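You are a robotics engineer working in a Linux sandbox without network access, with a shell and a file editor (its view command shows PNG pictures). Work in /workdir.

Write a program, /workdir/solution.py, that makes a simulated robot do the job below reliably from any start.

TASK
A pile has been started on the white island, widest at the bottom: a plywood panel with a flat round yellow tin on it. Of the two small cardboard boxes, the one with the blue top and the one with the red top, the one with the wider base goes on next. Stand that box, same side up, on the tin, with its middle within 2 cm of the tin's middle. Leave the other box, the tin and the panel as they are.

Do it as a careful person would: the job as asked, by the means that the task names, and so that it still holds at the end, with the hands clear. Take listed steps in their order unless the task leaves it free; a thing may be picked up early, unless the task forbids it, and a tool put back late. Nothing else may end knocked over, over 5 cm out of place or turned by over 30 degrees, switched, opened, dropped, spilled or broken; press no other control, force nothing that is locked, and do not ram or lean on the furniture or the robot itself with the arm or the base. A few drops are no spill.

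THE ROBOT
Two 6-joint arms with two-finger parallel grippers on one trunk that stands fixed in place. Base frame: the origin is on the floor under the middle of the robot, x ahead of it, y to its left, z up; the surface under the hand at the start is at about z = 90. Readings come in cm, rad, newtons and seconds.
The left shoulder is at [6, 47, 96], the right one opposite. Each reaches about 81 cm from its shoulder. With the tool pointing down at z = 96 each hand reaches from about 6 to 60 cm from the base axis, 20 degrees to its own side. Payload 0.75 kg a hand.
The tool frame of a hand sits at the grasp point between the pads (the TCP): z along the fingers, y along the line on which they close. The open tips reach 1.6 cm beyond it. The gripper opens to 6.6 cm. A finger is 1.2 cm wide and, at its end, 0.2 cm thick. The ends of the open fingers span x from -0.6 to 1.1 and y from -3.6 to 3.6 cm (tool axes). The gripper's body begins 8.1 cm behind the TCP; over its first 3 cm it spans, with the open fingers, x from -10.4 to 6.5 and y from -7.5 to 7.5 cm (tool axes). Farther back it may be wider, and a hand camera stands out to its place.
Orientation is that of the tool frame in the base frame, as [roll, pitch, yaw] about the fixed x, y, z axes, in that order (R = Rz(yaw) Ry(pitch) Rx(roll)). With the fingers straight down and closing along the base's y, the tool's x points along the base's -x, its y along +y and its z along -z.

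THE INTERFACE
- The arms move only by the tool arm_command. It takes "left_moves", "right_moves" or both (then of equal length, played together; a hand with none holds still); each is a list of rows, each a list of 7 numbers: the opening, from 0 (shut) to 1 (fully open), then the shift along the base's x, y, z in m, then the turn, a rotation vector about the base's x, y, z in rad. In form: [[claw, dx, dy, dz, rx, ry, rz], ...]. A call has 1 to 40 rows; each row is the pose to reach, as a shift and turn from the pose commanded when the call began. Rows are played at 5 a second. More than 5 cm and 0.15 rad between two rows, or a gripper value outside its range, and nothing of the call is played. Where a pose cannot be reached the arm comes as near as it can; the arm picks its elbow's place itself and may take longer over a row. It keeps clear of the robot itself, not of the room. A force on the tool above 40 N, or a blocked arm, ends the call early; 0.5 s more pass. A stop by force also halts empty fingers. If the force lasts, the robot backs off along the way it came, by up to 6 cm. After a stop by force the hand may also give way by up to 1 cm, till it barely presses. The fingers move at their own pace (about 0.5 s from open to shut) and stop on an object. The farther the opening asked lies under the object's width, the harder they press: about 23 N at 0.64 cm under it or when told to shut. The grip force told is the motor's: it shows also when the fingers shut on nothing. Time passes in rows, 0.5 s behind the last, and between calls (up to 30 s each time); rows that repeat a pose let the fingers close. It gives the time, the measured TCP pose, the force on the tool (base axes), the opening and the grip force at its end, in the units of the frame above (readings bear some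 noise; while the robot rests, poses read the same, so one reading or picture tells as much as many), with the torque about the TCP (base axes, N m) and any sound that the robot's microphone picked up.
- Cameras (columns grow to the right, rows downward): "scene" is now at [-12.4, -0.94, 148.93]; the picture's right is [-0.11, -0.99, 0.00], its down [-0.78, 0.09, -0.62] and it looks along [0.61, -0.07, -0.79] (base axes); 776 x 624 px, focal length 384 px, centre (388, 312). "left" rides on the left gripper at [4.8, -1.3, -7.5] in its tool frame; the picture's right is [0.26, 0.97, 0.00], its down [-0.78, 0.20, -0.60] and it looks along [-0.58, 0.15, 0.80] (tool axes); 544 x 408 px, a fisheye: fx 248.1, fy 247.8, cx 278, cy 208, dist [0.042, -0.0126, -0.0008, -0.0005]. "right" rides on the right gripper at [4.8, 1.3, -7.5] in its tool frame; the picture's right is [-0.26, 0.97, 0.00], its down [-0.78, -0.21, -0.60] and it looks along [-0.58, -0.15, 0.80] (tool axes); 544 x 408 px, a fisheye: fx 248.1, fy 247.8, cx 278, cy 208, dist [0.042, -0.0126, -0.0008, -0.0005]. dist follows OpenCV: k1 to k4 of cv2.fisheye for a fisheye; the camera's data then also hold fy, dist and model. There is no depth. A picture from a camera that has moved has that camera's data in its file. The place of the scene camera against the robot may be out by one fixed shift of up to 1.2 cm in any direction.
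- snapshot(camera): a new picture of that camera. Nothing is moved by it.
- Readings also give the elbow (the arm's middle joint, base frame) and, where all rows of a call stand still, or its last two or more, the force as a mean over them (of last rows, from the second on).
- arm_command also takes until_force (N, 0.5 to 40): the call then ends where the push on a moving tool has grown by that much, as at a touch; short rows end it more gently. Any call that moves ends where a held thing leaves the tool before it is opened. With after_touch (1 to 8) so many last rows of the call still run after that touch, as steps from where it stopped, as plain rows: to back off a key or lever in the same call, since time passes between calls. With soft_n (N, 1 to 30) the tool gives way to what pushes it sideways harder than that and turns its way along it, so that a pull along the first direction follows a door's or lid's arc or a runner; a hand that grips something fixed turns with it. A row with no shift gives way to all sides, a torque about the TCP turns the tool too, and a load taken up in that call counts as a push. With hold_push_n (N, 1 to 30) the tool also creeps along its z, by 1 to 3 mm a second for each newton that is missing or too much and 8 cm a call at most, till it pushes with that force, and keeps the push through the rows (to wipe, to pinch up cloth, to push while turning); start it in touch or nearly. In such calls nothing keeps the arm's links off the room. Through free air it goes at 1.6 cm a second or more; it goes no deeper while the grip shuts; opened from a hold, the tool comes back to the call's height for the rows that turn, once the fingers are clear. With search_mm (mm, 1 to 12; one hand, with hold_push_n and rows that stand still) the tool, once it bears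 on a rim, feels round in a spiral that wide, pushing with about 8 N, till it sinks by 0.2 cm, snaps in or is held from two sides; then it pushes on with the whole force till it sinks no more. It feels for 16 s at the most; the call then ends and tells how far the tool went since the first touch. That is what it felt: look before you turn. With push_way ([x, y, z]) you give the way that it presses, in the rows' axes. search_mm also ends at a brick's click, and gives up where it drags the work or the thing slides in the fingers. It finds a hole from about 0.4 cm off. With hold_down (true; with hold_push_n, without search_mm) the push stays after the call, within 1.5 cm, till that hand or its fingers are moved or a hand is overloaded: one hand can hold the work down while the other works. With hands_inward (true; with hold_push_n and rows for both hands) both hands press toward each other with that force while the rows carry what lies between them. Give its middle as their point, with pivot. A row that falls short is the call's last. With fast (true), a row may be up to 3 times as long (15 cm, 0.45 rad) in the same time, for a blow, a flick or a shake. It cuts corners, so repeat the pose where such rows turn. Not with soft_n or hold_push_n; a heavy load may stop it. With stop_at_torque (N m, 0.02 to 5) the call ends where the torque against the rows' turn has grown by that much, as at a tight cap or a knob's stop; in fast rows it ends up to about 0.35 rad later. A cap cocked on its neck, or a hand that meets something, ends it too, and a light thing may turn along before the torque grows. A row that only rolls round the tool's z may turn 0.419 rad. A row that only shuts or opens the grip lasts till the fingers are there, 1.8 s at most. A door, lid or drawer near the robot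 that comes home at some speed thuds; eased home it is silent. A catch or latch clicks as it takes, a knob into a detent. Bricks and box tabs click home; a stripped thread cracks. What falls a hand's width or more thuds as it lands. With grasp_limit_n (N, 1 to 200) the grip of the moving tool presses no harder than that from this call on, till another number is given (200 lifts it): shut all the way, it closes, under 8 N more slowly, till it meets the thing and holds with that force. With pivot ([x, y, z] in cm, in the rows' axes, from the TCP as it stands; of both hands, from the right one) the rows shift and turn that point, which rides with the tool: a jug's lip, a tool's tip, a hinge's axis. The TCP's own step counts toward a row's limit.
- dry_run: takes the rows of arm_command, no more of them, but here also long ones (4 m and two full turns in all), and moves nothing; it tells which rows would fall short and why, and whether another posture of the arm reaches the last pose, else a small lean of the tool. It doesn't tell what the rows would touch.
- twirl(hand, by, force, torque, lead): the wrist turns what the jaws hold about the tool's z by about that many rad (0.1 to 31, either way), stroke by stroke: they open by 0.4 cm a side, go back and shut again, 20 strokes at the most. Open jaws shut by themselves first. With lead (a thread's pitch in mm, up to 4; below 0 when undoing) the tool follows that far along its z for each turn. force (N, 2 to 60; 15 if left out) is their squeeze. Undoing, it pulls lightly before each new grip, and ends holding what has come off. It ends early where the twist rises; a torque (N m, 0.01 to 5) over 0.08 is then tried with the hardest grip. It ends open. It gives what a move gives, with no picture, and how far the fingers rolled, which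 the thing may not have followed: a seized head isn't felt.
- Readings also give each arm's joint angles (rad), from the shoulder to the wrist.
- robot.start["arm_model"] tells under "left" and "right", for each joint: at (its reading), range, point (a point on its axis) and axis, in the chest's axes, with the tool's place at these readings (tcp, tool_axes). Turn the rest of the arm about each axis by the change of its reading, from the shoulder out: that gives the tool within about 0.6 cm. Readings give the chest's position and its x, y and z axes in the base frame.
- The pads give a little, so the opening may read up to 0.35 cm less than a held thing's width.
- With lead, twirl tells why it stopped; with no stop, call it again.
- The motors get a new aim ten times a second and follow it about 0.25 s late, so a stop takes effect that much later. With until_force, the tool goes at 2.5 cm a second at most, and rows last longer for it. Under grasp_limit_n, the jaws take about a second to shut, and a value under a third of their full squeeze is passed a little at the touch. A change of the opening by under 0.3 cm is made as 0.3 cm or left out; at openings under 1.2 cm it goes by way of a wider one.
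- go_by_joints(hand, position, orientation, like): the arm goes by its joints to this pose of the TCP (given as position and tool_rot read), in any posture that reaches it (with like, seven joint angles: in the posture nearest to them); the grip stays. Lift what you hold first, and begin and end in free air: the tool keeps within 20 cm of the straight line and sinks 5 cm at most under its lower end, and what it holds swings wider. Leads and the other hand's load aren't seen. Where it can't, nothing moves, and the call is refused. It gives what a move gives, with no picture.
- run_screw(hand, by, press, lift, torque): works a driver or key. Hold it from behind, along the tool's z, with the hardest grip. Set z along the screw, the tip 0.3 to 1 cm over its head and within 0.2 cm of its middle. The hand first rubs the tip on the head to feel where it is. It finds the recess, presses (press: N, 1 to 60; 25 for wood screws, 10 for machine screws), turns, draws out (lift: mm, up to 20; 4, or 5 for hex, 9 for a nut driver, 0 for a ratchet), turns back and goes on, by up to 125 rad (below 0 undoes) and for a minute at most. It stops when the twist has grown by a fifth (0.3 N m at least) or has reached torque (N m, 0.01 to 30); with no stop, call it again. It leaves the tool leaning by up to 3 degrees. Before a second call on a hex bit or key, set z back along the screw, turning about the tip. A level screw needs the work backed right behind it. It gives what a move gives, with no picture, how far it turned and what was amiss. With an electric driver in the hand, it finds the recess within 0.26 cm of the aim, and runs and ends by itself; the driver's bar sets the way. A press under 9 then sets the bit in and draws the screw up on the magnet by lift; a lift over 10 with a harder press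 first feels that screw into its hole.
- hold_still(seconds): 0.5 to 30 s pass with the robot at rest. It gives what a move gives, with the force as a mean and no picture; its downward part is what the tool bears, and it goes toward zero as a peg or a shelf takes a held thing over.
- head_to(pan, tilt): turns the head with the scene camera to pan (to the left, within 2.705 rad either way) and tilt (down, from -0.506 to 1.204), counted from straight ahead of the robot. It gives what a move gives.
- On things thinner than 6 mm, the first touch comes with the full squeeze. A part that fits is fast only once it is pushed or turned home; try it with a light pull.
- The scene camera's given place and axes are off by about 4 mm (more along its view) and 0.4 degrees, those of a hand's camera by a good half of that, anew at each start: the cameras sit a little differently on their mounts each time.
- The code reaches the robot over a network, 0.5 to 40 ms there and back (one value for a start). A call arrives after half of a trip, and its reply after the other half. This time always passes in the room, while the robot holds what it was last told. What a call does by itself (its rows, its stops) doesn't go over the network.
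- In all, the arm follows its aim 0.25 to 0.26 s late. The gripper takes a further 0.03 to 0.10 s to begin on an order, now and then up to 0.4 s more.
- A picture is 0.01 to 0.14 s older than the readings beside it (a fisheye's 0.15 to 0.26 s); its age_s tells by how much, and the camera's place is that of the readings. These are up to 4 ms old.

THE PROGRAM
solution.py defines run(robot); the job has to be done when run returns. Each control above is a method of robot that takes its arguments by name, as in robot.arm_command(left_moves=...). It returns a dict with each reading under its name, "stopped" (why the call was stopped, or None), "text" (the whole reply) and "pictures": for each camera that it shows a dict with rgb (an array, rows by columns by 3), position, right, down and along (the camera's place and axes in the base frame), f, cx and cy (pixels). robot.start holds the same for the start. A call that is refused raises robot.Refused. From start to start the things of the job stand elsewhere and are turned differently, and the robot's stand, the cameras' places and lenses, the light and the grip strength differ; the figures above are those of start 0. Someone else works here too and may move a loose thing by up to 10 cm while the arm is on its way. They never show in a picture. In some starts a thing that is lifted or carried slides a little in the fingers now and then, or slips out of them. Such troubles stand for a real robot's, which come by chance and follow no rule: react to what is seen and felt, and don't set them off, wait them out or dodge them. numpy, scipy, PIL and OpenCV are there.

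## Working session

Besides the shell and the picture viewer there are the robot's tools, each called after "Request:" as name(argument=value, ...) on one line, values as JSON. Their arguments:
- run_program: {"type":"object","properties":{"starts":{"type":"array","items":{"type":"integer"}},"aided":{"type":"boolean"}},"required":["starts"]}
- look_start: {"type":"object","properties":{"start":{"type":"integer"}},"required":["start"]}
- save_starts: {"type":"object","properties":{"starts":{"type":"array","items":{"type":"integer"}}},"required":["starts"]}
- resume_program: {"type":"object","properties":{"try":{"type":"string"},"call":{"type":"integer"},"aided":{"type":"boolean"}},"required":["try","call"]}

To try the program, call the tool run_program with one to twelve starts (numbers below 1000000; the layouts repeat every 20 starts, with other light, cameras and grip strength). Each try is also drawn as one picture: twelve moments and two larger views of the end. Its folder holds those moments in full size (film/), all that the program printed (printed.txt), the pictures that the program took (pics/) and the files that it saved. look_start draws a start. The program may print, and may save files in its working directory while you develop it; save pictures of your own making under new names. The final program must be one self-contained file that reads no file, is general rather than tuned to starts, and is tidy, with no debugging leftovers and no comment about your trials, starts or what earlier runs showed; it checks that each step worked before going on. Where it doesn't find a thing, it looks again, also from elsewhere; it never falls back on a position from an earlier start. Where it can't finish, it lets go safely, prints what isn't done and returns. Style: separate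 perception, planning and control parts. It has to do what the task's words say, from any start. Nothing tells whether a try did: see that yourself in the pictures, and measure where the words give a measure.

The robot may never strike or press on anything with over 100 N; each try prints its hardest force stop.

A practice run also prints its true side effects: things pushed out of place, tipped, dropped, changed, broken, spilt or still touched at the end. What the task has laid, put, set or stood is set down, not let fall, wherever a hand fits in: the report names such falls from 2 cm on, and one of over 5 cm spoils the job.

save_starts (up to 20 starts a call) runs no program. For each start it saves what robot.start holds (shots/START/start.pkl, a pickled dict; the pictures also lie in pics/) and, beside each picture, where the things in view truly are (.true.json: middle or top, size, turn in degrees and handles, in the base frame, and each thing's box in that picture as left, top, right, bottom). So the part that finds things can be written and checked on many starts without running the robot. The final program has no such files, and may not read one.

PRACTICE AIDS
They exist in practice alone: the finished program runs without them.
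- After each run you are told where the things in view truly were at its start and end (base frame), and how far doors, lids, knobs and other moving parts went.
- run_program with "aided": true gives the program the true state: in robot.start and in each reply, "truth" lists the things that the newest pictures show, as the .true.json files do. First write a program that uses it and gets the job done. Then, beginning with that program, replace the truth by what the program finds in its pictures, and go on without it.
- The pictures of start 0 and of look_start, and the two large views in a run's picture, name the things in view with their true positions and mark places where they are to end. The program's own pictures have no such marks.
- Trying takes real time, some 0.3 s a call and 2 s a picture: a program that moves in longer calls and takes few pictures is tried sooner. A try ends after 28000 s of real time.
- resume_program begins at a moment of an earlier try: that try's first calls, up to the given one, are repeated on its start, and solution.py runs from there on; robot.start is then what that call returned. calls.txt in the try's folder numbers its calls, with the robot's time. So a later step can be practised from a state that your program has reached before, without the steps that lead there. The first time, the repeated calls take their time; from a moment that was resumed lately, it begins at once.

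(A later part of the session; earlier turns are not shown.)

```bash
cd /workdir && ls && ls dev && wc -l dev/p*.py && cat dev/build.sh && cat dev/p0_head.py dev/p4_ctl.py
```

```text
dev
pics
runs
shots
solution.py
start0
build.sh
cand.py
col.py
crop.py
ed.py
exp_fric.py
exp_fric2.py
exp_push.py
f.png
fing.py
fingfit.py
fits.pkl
g.png
g1.png
h.png
inject.py
kin.py
m0.png
m1.png
m2.png
m3.png
m4.png
mkset.py
p0_head.py
p1_perc.py
p2_old.py
p2_perc.py
p3_plan.py
p4_ctl.py
prelude.py
set.pkl
sights.pkl
solution_run004.py
stat.py
t1.py
t10.py
t11.py
t12.py
t13.py
t2.py
t3.py
t4.py
t5.py
t6.py
t7.py
t8.py
t9.py
t9b.py
tail.py
  110 dev/p0_head.py
  249 dev/p1_perc.py
  126 dev/p2_old.py
  136 dev/p2_perc.py
  257 dev/p3_plan.py
  486 dev/p4_ctl.py
   32 dev/prelude.py
 1396 total
cd /workdir; cat dev/p0_head.py dev/p1_perc.py dev/p2_perc.py dev/p3_plan.py dev/p4_ctl.py > solution.py
python3 -c "import ast;ast.parse(open('solution.py').read())"
"""Stand the small box with the wider base on the yellow tin.

The scene camera finds both boxes, the tin and whatever stands in the way. The
hand takes the box across its short side, leaning so that its own camera looks
straight down on the box and steers the fingers round it. Lengths are in cm.
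"""
from dataclasses import dataclass, replace
from itertools import chain

import cv2
import numpy as np
from scipy import ndimage
from scipy.optimize import least_squares
from scipy.spatial.transform import Rotation

TABLE_Z = 90.0
PILE_HEIGHT = 3.2        # panel and tin; touch decides where the box is let go
BOARD_HEIGHT = 2.0       # upper bound for wooden boards that lie flat
WORK_X = (-10.0, 62.0)
WORK_Y = (-45.0, 40.0)
MAP_STEP = 0.5
UP = np.array([0.0, 0.0, 1.0])


class Setback(Exception):
    """A step did not work; the job goes on from a fresh look."""


def rotation(vector):
    return Rotation.from_rotvec(vector).as_matrix()


def rotation_vector(matrix):
    return Rotation.from_matrix(matrix).as_rotvec()


def yawed(angle):
    return rotation(angle * UP)


def apart(a, b):
    """Distance as seen from above."""
    return np.linalg.norm((a - b)[..., :2], axis=-1)


@dataclass
class Pose:
    """A frame: its origin, and its axes as the columns of a matrix."""
    at: np.ndarray
    axes: np.ndarray

    @property
    def yaw(self):
        return np.arctan2(self.axes[1, 0], self.axes[0, 0])

    @property
    def tilt(self):
        return np.arccos(np.clip(self.axes[2, 2], -1, 1))

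    def __mul__(self, other):
        return Pose(self.place(other.at), self.axes @ other.axes)

    def place(self, points):
        return self.at + np.asarray(points) @ self.axes.T

    def inverse(self):
        return Pose(-self.axes.T @ self.at, self.axes.T)

    def shifted(self, shift):
        return Pose(self.at + shift, self.axes)

    def toward(self, other, share):
        turn = rotation_vector(other.axes @ self.axes.T)
        return Pose(self.at + share * (other.at - self.at), rotation(share * turn) @ self.axes)


def level_pose(x, y, z, yaw):
    return Pose(np.array([x, y, z], float), yawed(yaw))


@dataclass
class Box:
    colour: str
    pose: Pose           # middle of the top face, x along the long side
    length: float
    width: float
    height: float
    eye: np.ndarray      # where it was seen from

    @property
    def top(self):
        return self.pose.at

    @property
    def base_area(self):
        return self.length * self.width

    def with_top_at(self, z):
        """The box that looks the same from the eye but has its top at height z."""
        scale = (z - self.eye[2]) / (self.top[2] - self.eye[2])
        return replace(self, pose=self.pose.shifted((scale - 1) * (self.top - self.eye)),
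                       length=self.length * scale, width=self.width * scale)


@dataclass
class Tin:
    top: np.ndarray      # middle of the lid
    radius: float


# ------------------------------------------------------------------- control

OPEN, SHUT = 1.0, 0.0
GRIP_FORCE = 14.0
LEAST_GRIP = 4.0
SEAT_FORCE = 4.0
LEAST_BITE = 0.8         # of the pads' middle under the top of the box
# Friction lets each joint trail its command by this many rad, the shoulder more per cm of reach.
DEAD_BAND = np.array([0.003, 0.003, 0.007, 0.003, 0.004, 0.003])
DEAD_BAND_PER_REACH = np.array([0, 0.00033, 0, 0, 0, 0])
ASKEW_TILT = np.radians(7)
LEG_STEPS = 7
COLOURS = ("blue", "red")
SIDES = {"right": -1, "left": 1}
HEAD_AIMS = ((0.0, 1.03), (-0.35, 0.9), (0.35, 1.15))
PLACE_TOLERANCE = 1.4
ATTEMPTS = 7


def DEBUG(*a):
    print(*a, file=open('debug.txt', 'a'))


class Rig:
    """The robot with its newest readings."""

    def __init__(self, robot):
        self.robot = robot
        self.readings = dict(robot.start)

    def call(self, name, **arguments):
        reply = getattr(self.robot, name)(**arguments)
        self.readings.update(reply)
        return reply

    def picture(self, camera):
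        return self.robot.snapshot(camera=camera)["pictures"][camera]

    def scene(self):
        return View(self.picture("scene"))

    def aim_head(self, aim):
        self.call("head_to", pan=aim[0], tilt=aim[1])


class Hand:
    """One arm with its gripper and camera."""

    def __init__(self, rig, side):
        self.rig, self.side = rig, side
        start = rig.robot.start
        chest = Pose(np.array(start["chest position"]), np.array(start["chest axes"]).T)
        self.arm = Kinematics(start["arm_model"][side], chest)
        self.parked = self.arm.solve(Pose(np.array([20, 35 * SIDES[side], 117]), yawed(np.pi) @ leaning(0)),
                                     self.joints)
        self.claw = OPEN
        self.lead = np.zeros(6)  # how far each joint's command is ahead of the joint
        self.skew = np.eye(3)    # turn from the wrist as it reads to the wrist as it is
        self.droop = 0.5         # how far the hand hangs under its reading
        view = View(start["pictures"][side])
        self.white = view.white
        self.nominal_mount = view.pose = self.pose.inverse() * view.pose
        self.mount, self.mount_seen = locate_camera(view)

    def reading(self, name):
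        return self.rig.readings[f"{self.side}_{name}"]

    @property
    def pose(self):
        return Pose(np.array(self.reading("position")),
                    Rotation.from_euler("xyz", self.reading("tool_rot")).as_matrix())

    @property
    def joints(self):
        return np.array(self.reading("joint angles"))[self.arm.moving]

    def view(self):
        """A picture from the hand's camera, in the tool frame."""
        view = View(self.rig.picture(self.side), self.white)
        if self.claw == OPEN and self.mount_seen < 0.85:
            view.pose = self.nominal_mount
            self.mount, self.mount_seen = max(locate_camera(view), (self.mount, self.mount_seen),
                                              key=lambda fit: fit[1])
        view.pose = self.mount
        return view

    def drive(self, path, rest=1, **options):
        """Plays joint angles, each joint led by its dead band; returns why it was stopped, or None."""
        origin = self.arm.forward(self.joints + self.lead)[0]
        commands = []
        for last, joints in zip([self.joints, *path], path):
            band = DEAD_BAND + DEAD_BAND_PER_REACH * apart(self.arm.forward(joints)[0].at, self.arm.shoulder)
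            self.lead = np.clip(self.lead + 25 * (joints - last), -band, band)
            commands.append(self.arm.forward(joints + self.lead)[0])
        commands = spaced([origin, *commands], 4.8, 0.14) + commands[-1:] * rest
        for first in range(0, len(commands), 40):
            chunk = commands[first:first + 40]
            rows = [[self.claw, *((step.at - origin.at) / 100).tolist(),
                     *rotation_vector(step.axes @ origin.axes.T).tolist()] for step in chunk]
            stopped = self.rig.call("arm_command", **{f"{self.side}_moves": rows}, **options)["stopped"]
            DEBUG('move', self.side, len(rows), 'at', self.pose.at, 'err', self.arm.forward(self.joints)[0].at - self.arm.forward(joints)[0].at, 'dq', np.round(1000 * (self.joints - joints)), 'F', self.reading('wrist_force'), 'w', self.reading('gripper_width'), self.reading('grip_force'), 't', self.rig.readings['clock'], stopped or '')
            if stopped:
                self.lead = np.zeros(6)
                return stopped
            origin = chunk[-1]
        return None

    def move(self, *poses, stride=2.5):
        """Moves the tool through the poses; returns why it did not get there, or None."""
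        here, path = self.pose, [self.joints]
        model = self.arm.forward(self.joints)[0]
        for step in spaced([here, *poses], stride, 0.03 * stride + 0.02):
            joints = self.arm.solve(Pose(step.at + model.at - here.at, step.axes @ here.axes.T @ model.axes),
                                    path[-1])
            if joints is None:
                return self.drive(path) or "the pose is out of reach"
            path.append(joints)
        return self.drive(path[1:])

    def go(self, *poses, stride=2.5):
        self.expect(self.move(*poses, stride=stride))

    def expect(self, stopped):
        if stopped:
            raise Setback(f"the {self.side} arm did not get through ({stopped})")

    def set_claw(self, claw, **options):
        self.claw = claw
        self.drive([self.joints], rest=4, **options)

    def grips(self, width):
        """Whether something this wide is pinched; a slack grip gets a moment to close again."""
        if self.claw == OPEN:
            return False
        if self.reading("grip_force") < LEAST_GRIP:
            self.set_claw(SHUT)
        return abs(self.reading("gripper_width") - width) < 0.8 and self.reading("grip_force") >= LEAST_GRIP

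    def lower_to_touch(self, depth):
        """Creeps down by about that much at most; tells whether something then bears the load."""
        floor = self.pose.at[2] - depth
        self.move(self.pose.shifted(-0.5 * UP), stride=0.3)
        self.lead = np.zeros(6)
        while self.pose.at[2] > floor and self.reading("grip_force") >= LEAST_GRIP:
            before = self.pose.at[2]
            self.drive([self.joints], rest=8, hold_push_n=SEAT_FORCE, push_way=[0, 0, -1])
            if before - self.pose.at[2] < 0.25:
                return True
        return False

    def lift(self, height):
        """Straight up as far as the arm can, and on if friction has swallowed part of the way."""
        target = self.pose.shifted(height * UP)
        for _ in range(2):
            if self.pose.at[2] < target.at[2] - 0.6:
                self.move(target, stride=1.0)

    def rise(self):
        """Clear of what lies between the fingers, then as straight as may be to the travel height."""
        if self.pose.at[2] < TRAVEL_Z - 7:
            self.lift(5)
        for share in np.arange(0, 0.7, 0.05):
            eased = self.arm.forward(self.joints + share * (self.parked - self.joints))[0]
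            high = at_height(eased, TRAVEL_Z)
            reached = self.arm.follow(spaced([self.pose, high], 2.5, 0.1), self.joints)
            if reached and reached[1] < max(3, self.arm.strain(self.joints)):
                break
        self.go(high)

    def park(self):
        """Out of the way, by the joints, so that the wrist unwinds as it came."""
        if abs(self.joints - self.parked).max() < 0.1:
            return
        if self.pose.at[2] < TRAVEL_Z - 4:
            self.rise()
        self.claw = OPEN
        count = int(abs(self.joints - self.parked).max() / 0.07) + 1
        self.expect(self.drive(np.linspace(self.joints, self.parked, count + 1)[1:]))

    def look_out(self):
        """A view down on the island from this hand's camera, in the base frame."""
        side = SIDES[self.side]
        self.go(Pose(np.array([20, 8 * side, 116]), yawed(-0.75 * np.pi * side) @ leaning(BEST_LEAN)))
        view = self.view()
        view.pose = Pose(self.pose.at, self.skew @ self.pose.axes) * view.pose
        self.park()
        return view


@dataclass
class Scene:
    box: Box
    other: Box
    tin: Tin
    clearance: Clearance
    upright: bool


@dataclass
class Hold:
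    """How the box sits in the hand."""
    seen: Pose           # the box's top in the tool frame, by the hand's camera
    grip: Pose           # the tool as the arm reads it, in the frame of the box's top


class Job:
    def __init__(self, robot):
        self.rig = Rig(robot)
        self.hands = {side: Hand(self.rig, side) for side in SIDES}
        self.scene = None
        self.handled = False     # whether the box has been in the fingers
        self.askew = None        # the box's pose, if it was seen resting on an edge
        self.failed = []         # plans that met a setback

    # Looking

    def further_views(self):
        for aim in HEAD_AIMS[1:]:
            self.rig.aim_head(aim)
            view = self.rig.scene()
            self.rig.aim_head(HEAD_AIMS[0])
            yield view
        for hand in self.hands.values():
            yield hand.look_out()

    def survey(self):
        """With both hands out of the way, finds the boxes and the tin."""
        for hand in self.hands.values():
            hand.park()
        self.rig.aim_head(HEAD_AIMS[0])
        overview = self.rig.scene()
        boxes, tin = dict.fromkeys(COLOURS), None
        for view in chain([overview], self.further_views()):
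            boxes = {colour: box or find_box(view, colour) for colour, box in boxes.items()}
            tin = tin or find_tin(view) or self.covered_tin(view, boxes)
            DEBUG('found', [b and np.array([*b.top, b.length, b.width]) for b in boxes.values()], tin)
            if tin and all(boxes.values()):
                break
        else:
            raise Setback("the two boxes and the tin were not all found")
        box, other, upright = self.recognise(boxes, tin) if self.scene else self.choose(boxes)
        DEBUG('survey', box.top, 'yaw %.0f' % np.degrees(box.pose.yaw), np.array([box.length, box.width, box.height]), 'other', other.top, 'tin', tin.top, upright)
        self.scene = Scene(box, other, tin, Clearance(height_maps(overview, tin, box, other)), upright)

    def covered_tin(self, view, boxes):
        """The tin, if the box is seen covering the place where it was."""
        box = self.handled and boxes[self.scene.box.colour]
        if box and apart(self.on_lid(box, self.scene.tin).top, self.scene.tin.top) < 2 * self.scene.tin.radius:
            return find_tin_under(view, self.scene.tin)
        return None

    def on_lid(self, box, tin):
        return box.with_top_at(tin.top[2] + self.scene.box.height)

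    @staticmethod
    def choose(boxes):
        other, box = sorted(boxes.values(), key=lambda b: b.base_area)
        print(f"The {box.colour} box has the wider base: {box.length:.1f} x {box.width:.1f} cm "
              f"against {other.length:.1f} x {other.width:.1f} cm.")
        return box, other, True

    def recognise(self, boxes, tin):
        """As choose, but the box and its size are known, and it may stand on the tin."""
        known = self.scene.box
        box = self.on_lid(boxes[known.colour], tin)
        if apart(box.top, tin.top) > tin.radius + 1:
            box = box.with_top_at(TABLE_Z + known.height)
        upright = abs(box.length - known.length) < 0.7 and abs(box.width - known.width) < 0.6
        pose = self.askew if self.askew and apart(self.askew.at, box.top) < 1 else box.pose
        return replace(known, pose=pose, eye=box.eye), boxes[self.scene.other.colour], upright

    def check_unmoved(self):
        """Looks whether a box or the tin has left its place since the survey."""
        view = self.rig.scene()
        tin = find_tin(view)
        moves = [apart(tin.top, self.scene.tin.top)] if tin else []
        for known in (self.scene.box, self.scene.other):
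            box = find_box(view, known.colour)
            box = box and box.with_top_at(known.top[2])
            if box and abs(box.base_area / known.base_area - 1) < 0.15:
                moves.append(apart(box.top, known.top))
        DEBUG('unmoved', np.array(moves))
        if max(moves, default=0) > 0.8:
            raise Setback("something has been moved")

    @staticmethod
    def sight(hand, plan):
        """The box's top in the tool frame."""
        for _ in range(2):
            seen = sight_top(hand.view(), plan.box, plan.grasp.axes.T)
            if seen:
                return seen
        raise Setback("the hand's camera does not see the box where it should be")

    def true_axes(self, hand, seen):
        """The box's axes in the base frame. A level box shows how far the wrist reads askew."""
        read = hand.pose.axes @ seen.axes
        corrected = hand.skew @ read
        if self.handled and Pose(seen.at, corrected).tilt > ASKEW_TILT:
            return corrected
        swing = np.cross(read[:, 2], UP)
        hand.skew = rotation(swing * np.arccos(np.clip(read[2, 2], -1, 1)) / max(np.linalg.norm(swing), 1e-9))
        return hand.skew @ read

    def true_top(self, hand, box, read):
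        """The middle of the box's top, given where the arm reads it.

        A box on the table shows the arm's droop; one that was let go may rest on the pile.
        """
        if not self.handled:
            hand.droop = read[2] - box.top[2]
        z = read[2] - hand.droop
        return box.with_top_at(z).top if abs(z - box.top[2]) > 0.6 else box.top

    # Taking the box

    def close_in(self, hand, plan):
        """Steers the open fingers down round the box; returns the pose of its top."""
        grasp = plan.grasp
        gate = 0.7 - grasp.place(TIP_POINT)[2]
        last, limit = plan.box.top, 4.0
        for _ in range(25):
            seen = self.sight(hand, plan)
            axes = self.true_axes(hand, seen)
            tool = seen.inverse()
            along, across, rise = tool.place(GRIP_POINT) - grasp.place(GRIP_POINT)
            twist = np.degrees(rotation_vector(tool.axes @ grasp.axes.T))
            place = hand.pose.at - axes @ tool.at
            DEBUG('sight %.2f %.2f %.2f' % (along, across, rise), twist, 'box by arm', place, 'skew', np.degrees(rotation_vector(hand.skew)))
            if apart(place, last) > limit:
                raise Setback("the box is not where it was seen")
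            if np.linalg.norm(rotation_vector(axes @ plan.box.pose.axes.T)) > np.radians(14):
                self.askew = Pose(plan.box.top, axes) if self.handled else None
                raise Setback("the box does not stand as it seemed to")
            last, limit = place, 1.5
            square = abs(across) < 0.13 and abs(along) < 0.6 and abs(twist[2]) < 2 and abs(twist[0]) < 2.5
            if rise > gate + 0.5:
                next_rise = gate + max(0, 0.45 * (rise - gate) - 1.0)
            elif rise > gate - 0.9:
                next_rise = rise - 1.5 if square else gate
            elif rise > 0.35:
                next_rise = max(0, rise - 1.5) if abs(across) < 0.45 else gate
            else:
                return Pose(self.true_top(hand, plan.box, place), axes)
            wanted = grasp.shifted(next_rise * UP)
            hand.go(Pose(hand.pose.at + axes @ (wanted.at - tool.at),
                         axes @ wanted.axes @ tool.axes.T @ axes.T @ hand.pose.axes),
                    stride=0.5 if rise < gate + 3 else 1.5)
        raise Setback("the fingers could not be lined up with the box")

    def pick(self, hand, plan):
        hand.go(*plan.approach, stride=3.0)
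        self.check_unmoved()
        top = self.close_in(hand, plan)
        self.handled, self.askew = True, None
        hand.set_claw(SHUT, grasp_limit_n=GRIP_FORCE)
        if not hand.grips(plan.box.width):
            raise Setback("the fingers did not close on the box")
        return Hold(self.sight(hand, plan), top.inverse() * hand.pose)

    # Carrying it

    def check_hold(self, hand, plan, hold):
        """Makes sure that the box is still held, and allows for any slide in the fingers."""
        if not hand.grips(plan.box.width):
            raise Setback("the box slipped out of the fingers")
        seen = self.sight(hand, plan)
        slide = seen.inverse() * hold.seen
        DEBUG('hold', slide.at, np.degrees(rotation_vector(slide.axes)))
        if np.linalg.norm(slide.at) > 0.4:
            print(f"The box slid {np.linalg.norm(slide.at):.1f} cm in the fingers.")
        return Hold(seen, slide * hold.grip)

    def reroute(self, hand, plan, hold, extra_height):
        box = replace(plan.box, pose=hand.pose * hold.grip.inverse())
        scene = self.scene
        low = max(box.top[2], plan.route[0].at[2]) + extra_height
        for _, goal in goals(hand.arm, hand.joints, box, hold.grip, scene.tin, scene.clearance)[:4]:
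            found = plan_route(hand.arm, hand.joints, box, hold.grip, low, goal, scene.clearance)
            if found:
                return found[0]
        raise Setback("this grip does not reach the tin")

    def carry(self, hand, plan, hold):
        """Takes the box over the tin leg by leg, with a look at grip and tin after each."""
        route, count, stops = plan.route, 1, 0
        for _ in range(15):
            leg, route = route[:count], route[count:]
            stopped = hand.move(*[pose * hold.grip for pose in leg], stride=1.0 if count == 1 else 2.2)
            hold = self.check_hold(hand, plan, hold)
            tin = find_tin(self.rig.scene())
            tin_moved = tin and apart(tin.top, self.scene.tin.top) > 1
            if tin_moved:
                self.scene.tin = tin
            if stopped or tin_moved:
                stops += bool(stopped)
                hand.expect(stops > 2 and stopped)
                route = self.reroute(hand, plan, hold, 1.5 if stopped else 0)
            if not route:
                return hold
            far = sum(apart(pose.at, self.scene.tin.top) > TIN_ZONE - 2 for pose in route)
            if far and -hold.grip.place(GRIP_POINT)[2] < LEAST_BITE:
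                raise Setback("the box hangs by its rim and is put down to be taken anew")
            count = min(far, LEG_STEPS) if far > 1 else len(route)
        raise Setback("the box could not be brought over the tin")

    def miss(self, hand, plan, hold, z=None):
        """Shift that would bring the held box's middle over the tin's, by the scene camera."""
        pose = hand.pose * hold.grip.inverse()
        box = track_top(self.rig.scene(), replace(plan.box, pose=at_height(pose, z or pose.at[2])))
        DEBUG('miss', 'arm', pose.at, 'scene', box and box.top, 'tin', self.scene.tin.top)
        return (self.scene.tin.top - (box.top if box else pose.at)) * [1, 1, 0]

    def set_down(self, hand, plan, hold):
        """Centres the box, lowers it until it stands and checks the middle before letting go."""
        standing = self.scene.tin.top[2] + plan.box.height
        shift = self.miss(hand, plan, hold)
        for tries_left in (2, 1, 0):
            if np.linalg.norm(shift) > 0.25:
                hand.move(hand.pose.shifted(shift), stride=0.7)
            gap = (hand.pose * hold.grip.inverse()).at[2] - standing
            touched = hand.lower_to_touch(gap + 1.5)
            hold = self.check_hold(hand, plan, hold)
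            DEBUG('touched', touched, 'gap %.2f' % ((hand.pose * hold.grip.inverse()).at[2] - standing))
            if not touched:
                shift = np.zeros(3)
                continue
            shift = self.miss(hand, plan, hold, standing)
            if np.linalg.norm(shift) < 0.8 or not tries_left:
                hand.set_claw(OPEN)
                return
            hand.lift(2)
        raise Setback("the box met nothing at the height of the tin")

    def let_go(self, hand):
        """Stands a held box on whatever is below it, and opens the fingers."""
        for _ in range(3):
            if not hand.grips(self.scene.box.width) or hand.lower_to_touch(hand.pose.at[2] - TABLE_Z - 2.5):
                break
        if hand.claw == SHUT and hand.reading("gripper_width") > 1:
            hand.set_claw(OPEN)

    # The whole job

    def move_box(self):
        scene = self.scene
        plan = plan_job({side: hand.arm for side, hand in self.hands.items()},
                        {side: hand.joints for side, hand in self.hands.items()},
                        scene.box, scene.tin, scene.clearance, self.failed)
        if plan is None:
            raise Setback("neither arm has a free way from the box to the tin")
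        DEBUG('plan', plan.side, np.degrees([plan.box.pose.yaw, np.arcsin(plan.grasp.axes[0, 2]), plan.route[-1].yaw]), 'cost %.1f z %.1f' % (plan.cost, plan.route[0].at[2]))
        hand = self.hands[plan.side]
        try:
            hold = self.pick(hand, plan)
            hold = self.carry(hand, plan, hold)
            self.set_down(hand, plan, hold)
        except Setback:
            self.failed.append(plan)
            raise
        finally:
            self.let_go(hand)

    def finish(self):
        """Works until the box is seen standing on the tin; returns how far off its middle, or None."""
        for attempts_left in range(ATTEMPTS, -1, -1):
            try:
                self.survey()
                offset = apart(self.scene.box.top, self.scene.tin.top)
                if offset < PLACE_TOLERANCE and self.scene.upright:
                    return offset
                if attempts_left:
                    self.move_box()
            except (Setback, self.rig.robot.Refused) as why:
                DEBUG('SETBACK', why)
                print(f"Setback: {why}.")
        return None


def run(robot):
    np.set_printoptions(precision=2, suppress=True, linewidth=200)  # DEBUG
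    offset = Job(robot).finish()
    if offset is None:
        print("Not done: the wider box does not stand in the middle of the tin.")
    else:
        print(f"Done: the box stands on the tin, {offset:.1f} cm from its middle.")
```

```bash
cd /workdir && cat dev/p1_perc.py dev/p2_perc.py
```

```text
# ---------------------------------------------------------------- perception

COLOUR_FRINGE = 0.9      # pixels by which a coloured face looks too wide

# Edges of the open finger on the tool's +y side, as its camera sees them:
# start, end, number of points.
FINGER_EDGES = (((-2.15, 3.80, -3.90), (-0.20, 3.27, 1.66), 14),
                ((-0.20, 3.27, 1.66), (0.76, 3.27, 1.66), 6),
                ((0.76, 3.55, 1.66), (1.28, 4.55, -0.81), 10))


class View:
    """A picture with its camera model and white-balanced colour maps."""

    def __init__(self, picture, white=None):
        axes = np.column_stack([picture[k] for k in ("right", "down", "along")])
        self.pose = Pose(np.array(picture["position"], float), rotation(rotation_vector(axes)))
        self.focal = np.array([picture["f"], picture.get("fy", picture["f"])], float)
        self.centre = np.array([picture["cx"], picture["cy"]], float)
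        self.dist = np.array(picture["dist"], float) if picture.get("model") == "fisheye" else None
        rgb = cv2.GaussianBlur(np.asarray(picture["rgb"], np.float32), (0, 0), 0.8) + 4.0
        if white is None:
            pale = rgb.min(axis=2)
            low, high = np.percentile(pale, [85, 97])
            white = np.median(rgb[(pale >= low) & (pale <= high)], axis=0)
        self.white = white
        self.r, self.g, self.b = np.moveaxis(rgb / white, 2, 0)
        self.light = np.maximum(np.maximum(self.r, self.g), self.b)
        self.redness = np.log(self.r / self.g)
        self.yellowness = np.log(self.g / self.b)

    def project(self, points):
        local = (points - self.pose.at) @ self.pose.axes
        if self.dist is None:
            return local[..., :2] / np.maximum(local[..., 2:], 1e-6) * self.focal + self.centre
        radius = np.linalg.norm(local[..., :2], axis=-1, keepdims=True) + 1e-9
        angle = np.arctan2(radius, local[..., 2:])
        bent = angle * np.polyval([*self.dist[::-1], 1.0], angle ** 2)
        return local[..., :2] / radius * bent * self.focal + self.centre

    def rays(self, pixels):
        flat = (np.asarray(pixels, float) - self.centre) / self.focal
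        if self.dist is None:
            return np.column_stack([flat, np.ones(len(flat))]) @ self.pose.axes.T
        bent = np.linalg.norm(flat, axis=1, keepdims=True) + 1e-9
        angle = bent
        for _ in range(8):
            angle = bent / np.polyval([*self.dist[::-1], 1.0], angle ** 2)
        return np.hstack([flat / bent * np.sin(angle), np.cos(angle)]) @ self.pose.axes.T

    def on_level(self, pixels, z):
        rays = self.rays(pixels)
        return self.pose.at + rays * (z - self.pose.at[2]) / np.minimum(rays[:, 2:], -1e-3)

    def read(self, image, points):
        return sample(image, self.project(points))

    def colour_mask(self, colour):
        if colour == "blue":
            return (self.redness + self.yellowness < -0.4) & (self.yellowness < -0.17) & (self.light > 0.15)
        return (self.redness > 0.42) & (abs(self.yellowness - 0.08) < 0.2) & (self.light > 0.15)

    def colour_strength(self, colour):
        """Linear in the pixel values, so that blur does not shift its edges."""
        if colour == "blue":
            return np.maximum(self.b - self.r, 0)
        return np.maximum(self.r + self.b - 2 * self.g, 0)


def sample(image, pixels):
    return ndimage.map_coordinates(np.asarray(image, np.float32), [pixels[..., 1], pixels[..., 0]],
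                                   order=1, mode="nearest")


def level_grid(step, z):
    x, y = np.meshgrid(np.arange(*WORK_X, step), np.arange(*WORK_Y, step), indexing="ij")
    return np.dstack([x, y, np.full_like(x, z)])


def edge_samples(corners, count):
    """Points along the sides of a polygon, and the sides' directions there."""
    sides = np.roll(corners, -1, axis=0) - corners
    shares = np.linspace(0.1, 0.9, count)[:, None]
    points = corners[:, None] + shares * sides[:, None]
    return points.reshape(-1, 3), np.repeat(sides, count, axis=0)


def rectangle(length, width):
    """Corners, anticlockwise seen from above."""
    return np.array([[1, 1, 0], [-1, 1, 0], [-1, -1, 0], [1, -1, 0]]) * [length / 2, width / 2, 0]


def outline_in(view, points, tangents):
    """Pixels and outward normals of an outline that runs anticlockwise in the picture."""
    pixels = view.project(points)
    along = view.project(points + 1e-3 * tangents) - pixels
    along /= np.linalg.norm(along, axis=-1, keepdims=True)
    return pixels, np.stack([-along[..., 1], along[..., 0]], axis=-1)


def fit_outline(view, image, outline, guess, spread, reaches, contrast, hidden=None):
    """Fits outline(values) to the places where the image falls from inside to outside.

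    Returns the values and, for each point of the outline, whether it met an edge.
    Edges within the hidden mask do not count.
    """
    guess = np.asarray(guess, float)
    values = guess
    for reach in reaches:
        pixels, normals = outline_in(view, *outline(values))
        steps = np.arange(-reach, reach + 0.01, 0.25)
        line = pixels[:, None] + steps[:, None] * normals[:, None]
        fall = sample(image, line - normals[:, None]) - sample(image, line + normals[:, None])
        fall = ndimage.gaussian_filter1d(fall, 2.0, axis=1, mode="nearest")
        best = fall.argmax(axis=1)
        edges = pixels + steps[best, None] * normals
        seen = (fall.max(axis=1) > contrast) & (best > 0) & (best < len(steps) - 1)
        if hidden is not None:
            seen &= sample(hidden, edges) < 0.5

        def misfit(trial):
            gaps = ((view.project(outline(trial)[0]) - edges) * normals).sum(axis=1)
            return np.concatenate([gaps * seen, 0.5 * (trial - guess) / spread])

        fit = least_squares(misfit, values, loss="cauchy", f_scale=max(0.5, reach / 5), x_scale=spread)
        values = fit.x
    return values, seen & (abs(fit.fun[:len(seen)]) < 1.2)


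def patches(mask, least):
    """Outlines of the mask's patches of at least that many pixels, largest first."""
    clean = cv2.morphologyEx(mask.astype(np.uint8), cv2.MORPH_OPEN, np.ones((2, 2), np.uint8))
    contours, _ = cv2.findContours(clean, cv2.RETR_EXTERNAL, cv2.CHAIN_APPROX_NONE)
    contours = sorted(contours, key=cv2.contourArea, reverse=True)
    return [c[:, 0].astype(float) for c in contours if cv2.contourArea(c) >= least]


def enclosing_rectangle(points):
    """Middle, direction of the long side, length and width round points in a plane."""
    middle, (a, b), degrees = cv2.minAreaRect(points[:, :2].astype(np.float32))
    return np.array(middle), np.radians(degrees + (90 if b > a else 0)), max(a, b), min(a, b)


def without_stripes(points, width):
    """The outline of a flat shape with its parts narrower than this width cut off."""
    cell = 0.1
    corner = points[:, :2].min(axis=0) - 1
    cells = np.round((points[:, :2] - corner) / cell).astype(np.int32)
    shape = cv2.fillPoly(np.zeros(cells.max(axis=0)[::-1] + 10, np.uint8), [cells], 1)
    disc = cv2.getStructuringElement(cv2.MORPH_ELLIPSE, (int(width / cell) | 1,) * 2)
    cores = patches(cv2.morphologyEx(shape, cv2.MORPH_OPEN, disc), 1)
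    return cores[0] * cell + corner if cores else points


def fit_level_top(view, colour, patch, z):
    """The rectangle at height z that outlines a coloured patch, and the share of it seen.

    The patch may take in a stripe of the same colour on a side of the box.
    """
    strength = view.colour_strength(colour)
    flat = view.on_level(patch, z)

    def outline(v):
        return edge_samples(level_pose(v[0], v[1], z, v[2]).place(rectangle(v[3], v[4])), 14)

    fits = []
    for points in (flat, without_stripes(flat, 2.5), without_stripes(flat, 3.6)):
        middle, yaw, length, width = enclosing_rectangle(points)
        for turn, trim in ((0, 0), (0.2, 0.6), (-0.2, 0.6)):
            v, met = fit_outline(view, strength, outline, [*middle, yaw + turn, length - trim, width - trim],
                                 np.array([2, 2, 0.5, 2, 2]), (6, 4, 3, 2), 0.04)
            fits.append((met.mean(), v))
    share, (x, y, yaw, length, width) = max(fits, key=lambda fit: fit[0])
    if width > length:
        yaw, length, width = yaw + np.pi / 2, width, length
    pose = level_pose(x, y, z, yaw)
    fringe = COLOUR_FRINGE * np.linalg.norm(pose.at - view.pose.at) / view.focal[0]
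    return Box(colour, pose, length - fringe, width - fringe, z - TABLE_Z, view.pose.at), share


def stand_on_table(view, box):
    """Finds the height of a box from where its sides, bare or printed, end on the plain table."""
    cardboard = np.clip(view.redness + view.yellowness, 0, 0.45) * (view.redness < 0.42)
    coloured = np.clip(abs(view.redness) + abs(view.yellowness), 0, 0.45)
    side_like = cardboard + coloured + 0.15 * np.clip(-np.log(view.light), 0, 1.5)
    heights = np.arange(2.0, 13.0, 0.1)
    scores = []
    for height in heights:
        trial = box.with_top_at(TABLE_Z + height)
        points, sides = edge_samples(trial.pose.place(rectangle(trial.length, trial.width)), 16)
        outward = np.cross(sides, UP)
        sight = view.pose.at - points
        facing = (outward * sight).sum(axis=1) / np.linalg.norm(outward, axis=1) / np.linalg.norm(sight, axis=1)
        foot = points - height * UP
        pixels, normals = outline_in(view, foot, sides)
        step = sample(side_like, pixels - 1.5 * normals) - sample(side_like, pixels + 1.5 * normals)
        solid = np.minimum(view.read(side_like, (foot + points) / 2) / 0.3, 1)
        scores.append((step * solid * np.clip(facing - 0.08, 0, 0.3)).sum())
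    height = heights[np.argmax(ndimage.gaussian_filter1d(scores, 2))]
    return replace(box.with_top_at(TABLE_Z + height), height=height)


def find_box(view, colour):
    """The small box with a top of this colour, taken to stand on the table, or None."""
    found = []
    for patch in patches(view.colour_mask(colour), 120):
        middle, _, length, width = enclosing_rectangle(view.on_level(patch, TABLE_Z + 6))
        if not (WORK_X[0] < middle[0] < WORK_X[1] and WORK_Y[0] < middle[1] < WORK_Y[1]):
            continue
        if 3 < width < 11 and 4 < length < 15:
            box, share = fit_level_top(view, colour, patch, TABLE_Z + 6)
            if share > 0.6 and box.width > 2.5:
                found.append((share, box))
    return stand_on_table(view, max(found, key=lambda f: f[0])[1]) if found else None


def fit_lid(view, guess, radius_spread):
    """Fits a circle to the edge of the tin's yellow lid; also gives the share of it seen."""
    angles = np.linspace(0, 2 * np.pi, 60, endpoint=False)
    spokes = np.column_stack([np.cos(angles), np.sin(angles), 0 * angles])

    def outline(v):
        return [v[0], v[1], guess.top[2]] + v[2] * spokes, np.cross(UP, spokes)

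    v, met = fit_outline(view, np.clip(view.yellowness, 0.1, 0.8), outline, [*guess.top[:2], guess.radius],
                         np.array([1, 1, radius_spread]), (4, 2.5, 2), 0.07)
    return Tin(np.array([v[0], v[1], guess.top[2]]), v[2]), met.mean()


def find_tin(view):
    """The yellow disc with a grey rim that lies on wood, or None."""
    step = 0.3
    grid = level_grid(step, TABLE_Z + PILE_HEIGHT)
    yellow = np.clip(view.read(view.yellowness, grid), 0, 0.65)
    best = (-np.inf, None)
    for radius in np.arange(3.0, 6.1, 0.3):
        def around(distance, angle):
            return np.roll(yellow, (-round(distance * np.cos(angle) / step),
                                    -round(distance * np.sin(angle) / step)), axis=(0, 1))
        angles = np.linspace(0, 2 * np.pi, 20, endpoint=False)
        score = np.mean([np.minimum(np.minimum(around(radius - 0.6, a), around(radius / 2, a))
                                    - around(radius + 0.3, a), 0.25) for a in angles], axis=0)
        cell = np.unravel_index(score.argmax(), score.shape)
        if score[cell] > best[0]:
            best = (score[cell], Tin(grid[cell], radius))
    tin, share = fit_lid(view, best[1], 0.5)
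    return tin if best[0] > 0.15 and share > 0.7 else None


def find_tin_under(view, tin):
    """The tin under a box: measured anew if enough of its lid shows, else as last seen."""
    again, share = fit_lid(view, tin, 0.02)
    return again if share > 0.3 else tin


def locate_camera(view):
    """Where a hand's camera truly sits, from the open fingers in its picture.

    The view's pose is the nominal one in the tool frame. Also gives the share of
    the fingers' outline that was seen.
    """
    points, tangents = [], []
    for side in (-1, 1):
        for start, end, count in FINGER_EDGES:
            start, end = np.array([start, end]) * [1, side, 1]
            points += [start + share * (end - start) for share in np.linspace(0.1, 0.9, count)]
            tangents += [side * (start - end)] * count
    points, tangents = np.array(points), np.array(tangents)
    darkness = -np.clip(view.light, 0.15, 0.6)

    def contrast(shift):
        pixels, normals = outline_in(view, points - shift, tangents)
        return (sample(darkness, pixels - 3 * normals) - sample(darkness, pixels + 3 * normals)).mean()

    span = np.arange(-0.9, 0.91, 0.1)
    guess = max((np.array([x, y, z]) for x in span for y in span[2:-2] for z in (-0.3, 0.3)), key=contrast)
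    shift, met = fit_outline(view, -np.minimum(view.light, 0.9), lambda v: (points - v, tangents),
                             guess, np.full(3, 0.5), (7, 4, 3), 0.05)
    return view.pose.shifted(shift), met.mean()


def sight_top(view, box, axes):
    """Pose of the box's top in the frame of a close view, or None.

    The axes are the box's expected ones in that frame; they settle which way
    along its long side counts as forward.
    """
    strength = view.colour_strength(box.colour) / np.sqrt(view.light + 0.03)   # evens out the hand's shadow
    strength = cv2.morphologyEx(strength, cv2.MORPH_CLOSE, np.ones((7, 7), np.uint8))
    for patch in patches(view.colour_mask(box.colour), 2000)[:2]:
        rays = view.rays(patch) @ axes
        if rays[:, 2].max() > -0.2:
            continue
        middle, yaw, length, width = enclosing_rectangle(rays / -rays[:, 2:])
        depth = np.sqrt(box.base_area / (length * width))
        rough = Pose(view.pose.at + axes @ [*middle, -1] * depth,
                     axes @ yawed((yaw + np.pi / 2) % np.pi - np.pi / 2))

        def posed(v):
            return rough * Pose(v[:3], rotation(v[3:6]))

        def outline(v):
            return edge_samples(posed(v).place(rectangle(box.length * v[6], box.width / v[6])), 24)

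        v, met = fit_outline(view, strength, outline, [0, 0, 0, 0, 0, 0, 1],
                             np.array([2, 2, 3, 0.3, 0.3, 0.3, 0.03]), (20, 12, 6, 3, 3),
                             0.15 * np.percentile(sample(strength, patch), 60))
        sides_seen = (met.reshape(4, -1).mean(axis=1) > 0.55).sum()
        if sides_seen >= 3 and met.mean() > 0.65 and abs(v[6] - 1) < 0.06:
            return posed(v)
    return None


def track_top(view, box):
    """Finds the top of a box of known size near its expected place, also behind the dark hand."""
    mask = view.colour_mask(box.colour)
    dark = (view.light < 0.25) & ~ndimage.binary_dilation(mask)
    dark = ndimage.binary_opening(dark, iterations=1)
    inner, outer = (edge_samples(rectangle(box.length + d, box.width + d), 14)[0] @ box.pose.axes.T
                    for d in (-0.8, 0.8))
    span = np.arange(-3.6, 3.61, 0.2)
    middles = box.top + np.array([[x, y, 0] for x in span for y in span])
    within, beyond = middles[:, None] + inner, middles[:, None] + outer
    in_view = (1 - view.read(dark, within)) * (1 - view.read(dark, beyond))
    score = (in_view * (2 * view.read(mask, within) - 2 * view.read(mask, beyond) - 1)).sum(axis=1)
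    best = middles[np.argmax(score - apart(middles, box.top))]

    def outline(v):
        pose = level_pose(v[0], v[1], box.top[2], v[2])
        return edge_samples(pose.place(rectangle(box.length + 0.15, box.width + 0.15)), 14)

    v, met = fit_outline(view, view.colour_strength(box.colour), outline, [*best[:2], box.pose.yaw],
                         np.array([0.5, 0.5, 0.1]), (3, 2, 2), 0.04, ndimage.binary_dilation(dark, iterations=3))
    if met.reshape(2, 2, -1).sum(axis=(0, 2)).min() < 4:
        return None
    return replace(box, pose=level_pose(v[0], v[1], box.top[2], v[2]))


def silhouettes(view, boxes, margin):
    mask = np.zeros(view.light.shape, np.uint8)
    for box in boxes:
        top = box.pose.place(rectangle(box.length + 2 * margin, box.width + 2 * margin))
        pixels = view.project(np.vstack([top + 0.5 * UP, top - (box.height + 0.5) * UP]))
        cv2.fillConvexPoly(mask, cv2.convexHull(pixels.astype(np.int32)), 1)
    return mask > 0


def standing_things(view, known):
    """Mask of what is neither table, bare wood, the robot nor known; each patch is made convex."""
    plain = (abs(view.redness) < 0.1) & (abs(view.yellowness) < 0.15)
    wood = (abs(view.redness - 0.17) < 0.15) & (abs(view.yellowness - 0.22) < 0.18)
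    dark = ndimage.binary_opening(view.light < 0.33, iterations=2)
    labels, _ = ndimage.label(dark)
    large = np.flatnonzero(np.bincount(labels.ravel()) > 4000)
    robot = ndimage.binary_dilation(np.isin(labels, large) & dark, iterations=4)
    mask = np.zeros(dark.shape, np.uint8)
    for patch in patches(ndimage.binary_closing((dark | ~(plain | wood)) & ~robot & ~known, iterations=2), 150):
        cv2.fillConvexPoly(mask, cv2.convexHull(patch.astype(np.int32)), 1)
    return ndimage.binary_dilation(mask) & ~known


def height_maps(view, tin, lifted, other):
    """A hopeful and a wary map of how high things stand round the box that is to be lifted.

    A spot counts as high as the unbroken run of covered pixels above it. In the
    wary map the run may begin hidden behind a box.
    """
    grid = level_grid(MAP_STEP, TABLE_Z)
    boxes = silhouettes(view, (lifted, other), 0.7)
    things = standing_things(view, boxes)
    under_other = (abs(other.pose.inverse().place(grid)[..., :2])
                   < [other.length / 2 + 0.3, other.width / 2 + 0.3]).all(axis=-1)
    for hidden_foot in (0.0, 3.5):
        heights = np.zeros(grid.shape[:2])
        unbroken = np.ones(heights.shape, bool)
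        for height in np.arange(1.0, 16.0, 0.5):
            covered, hidden = (view.read(mask, grid + height * UP) > 0.5 for mask in (things, boxes))
            unbroken &= covered | (hidden & (height < hidden_foot))
            heights[unbroken & covered] = height + 1
        heights = ndimage.grey_opening(heights, size=(3, 3))
        heights[apart(grid, tin.top) < tin.radius + 4] = 0
        heights[under_other] = other.top[2] - TABLE_Z + 1
        yield heights
```

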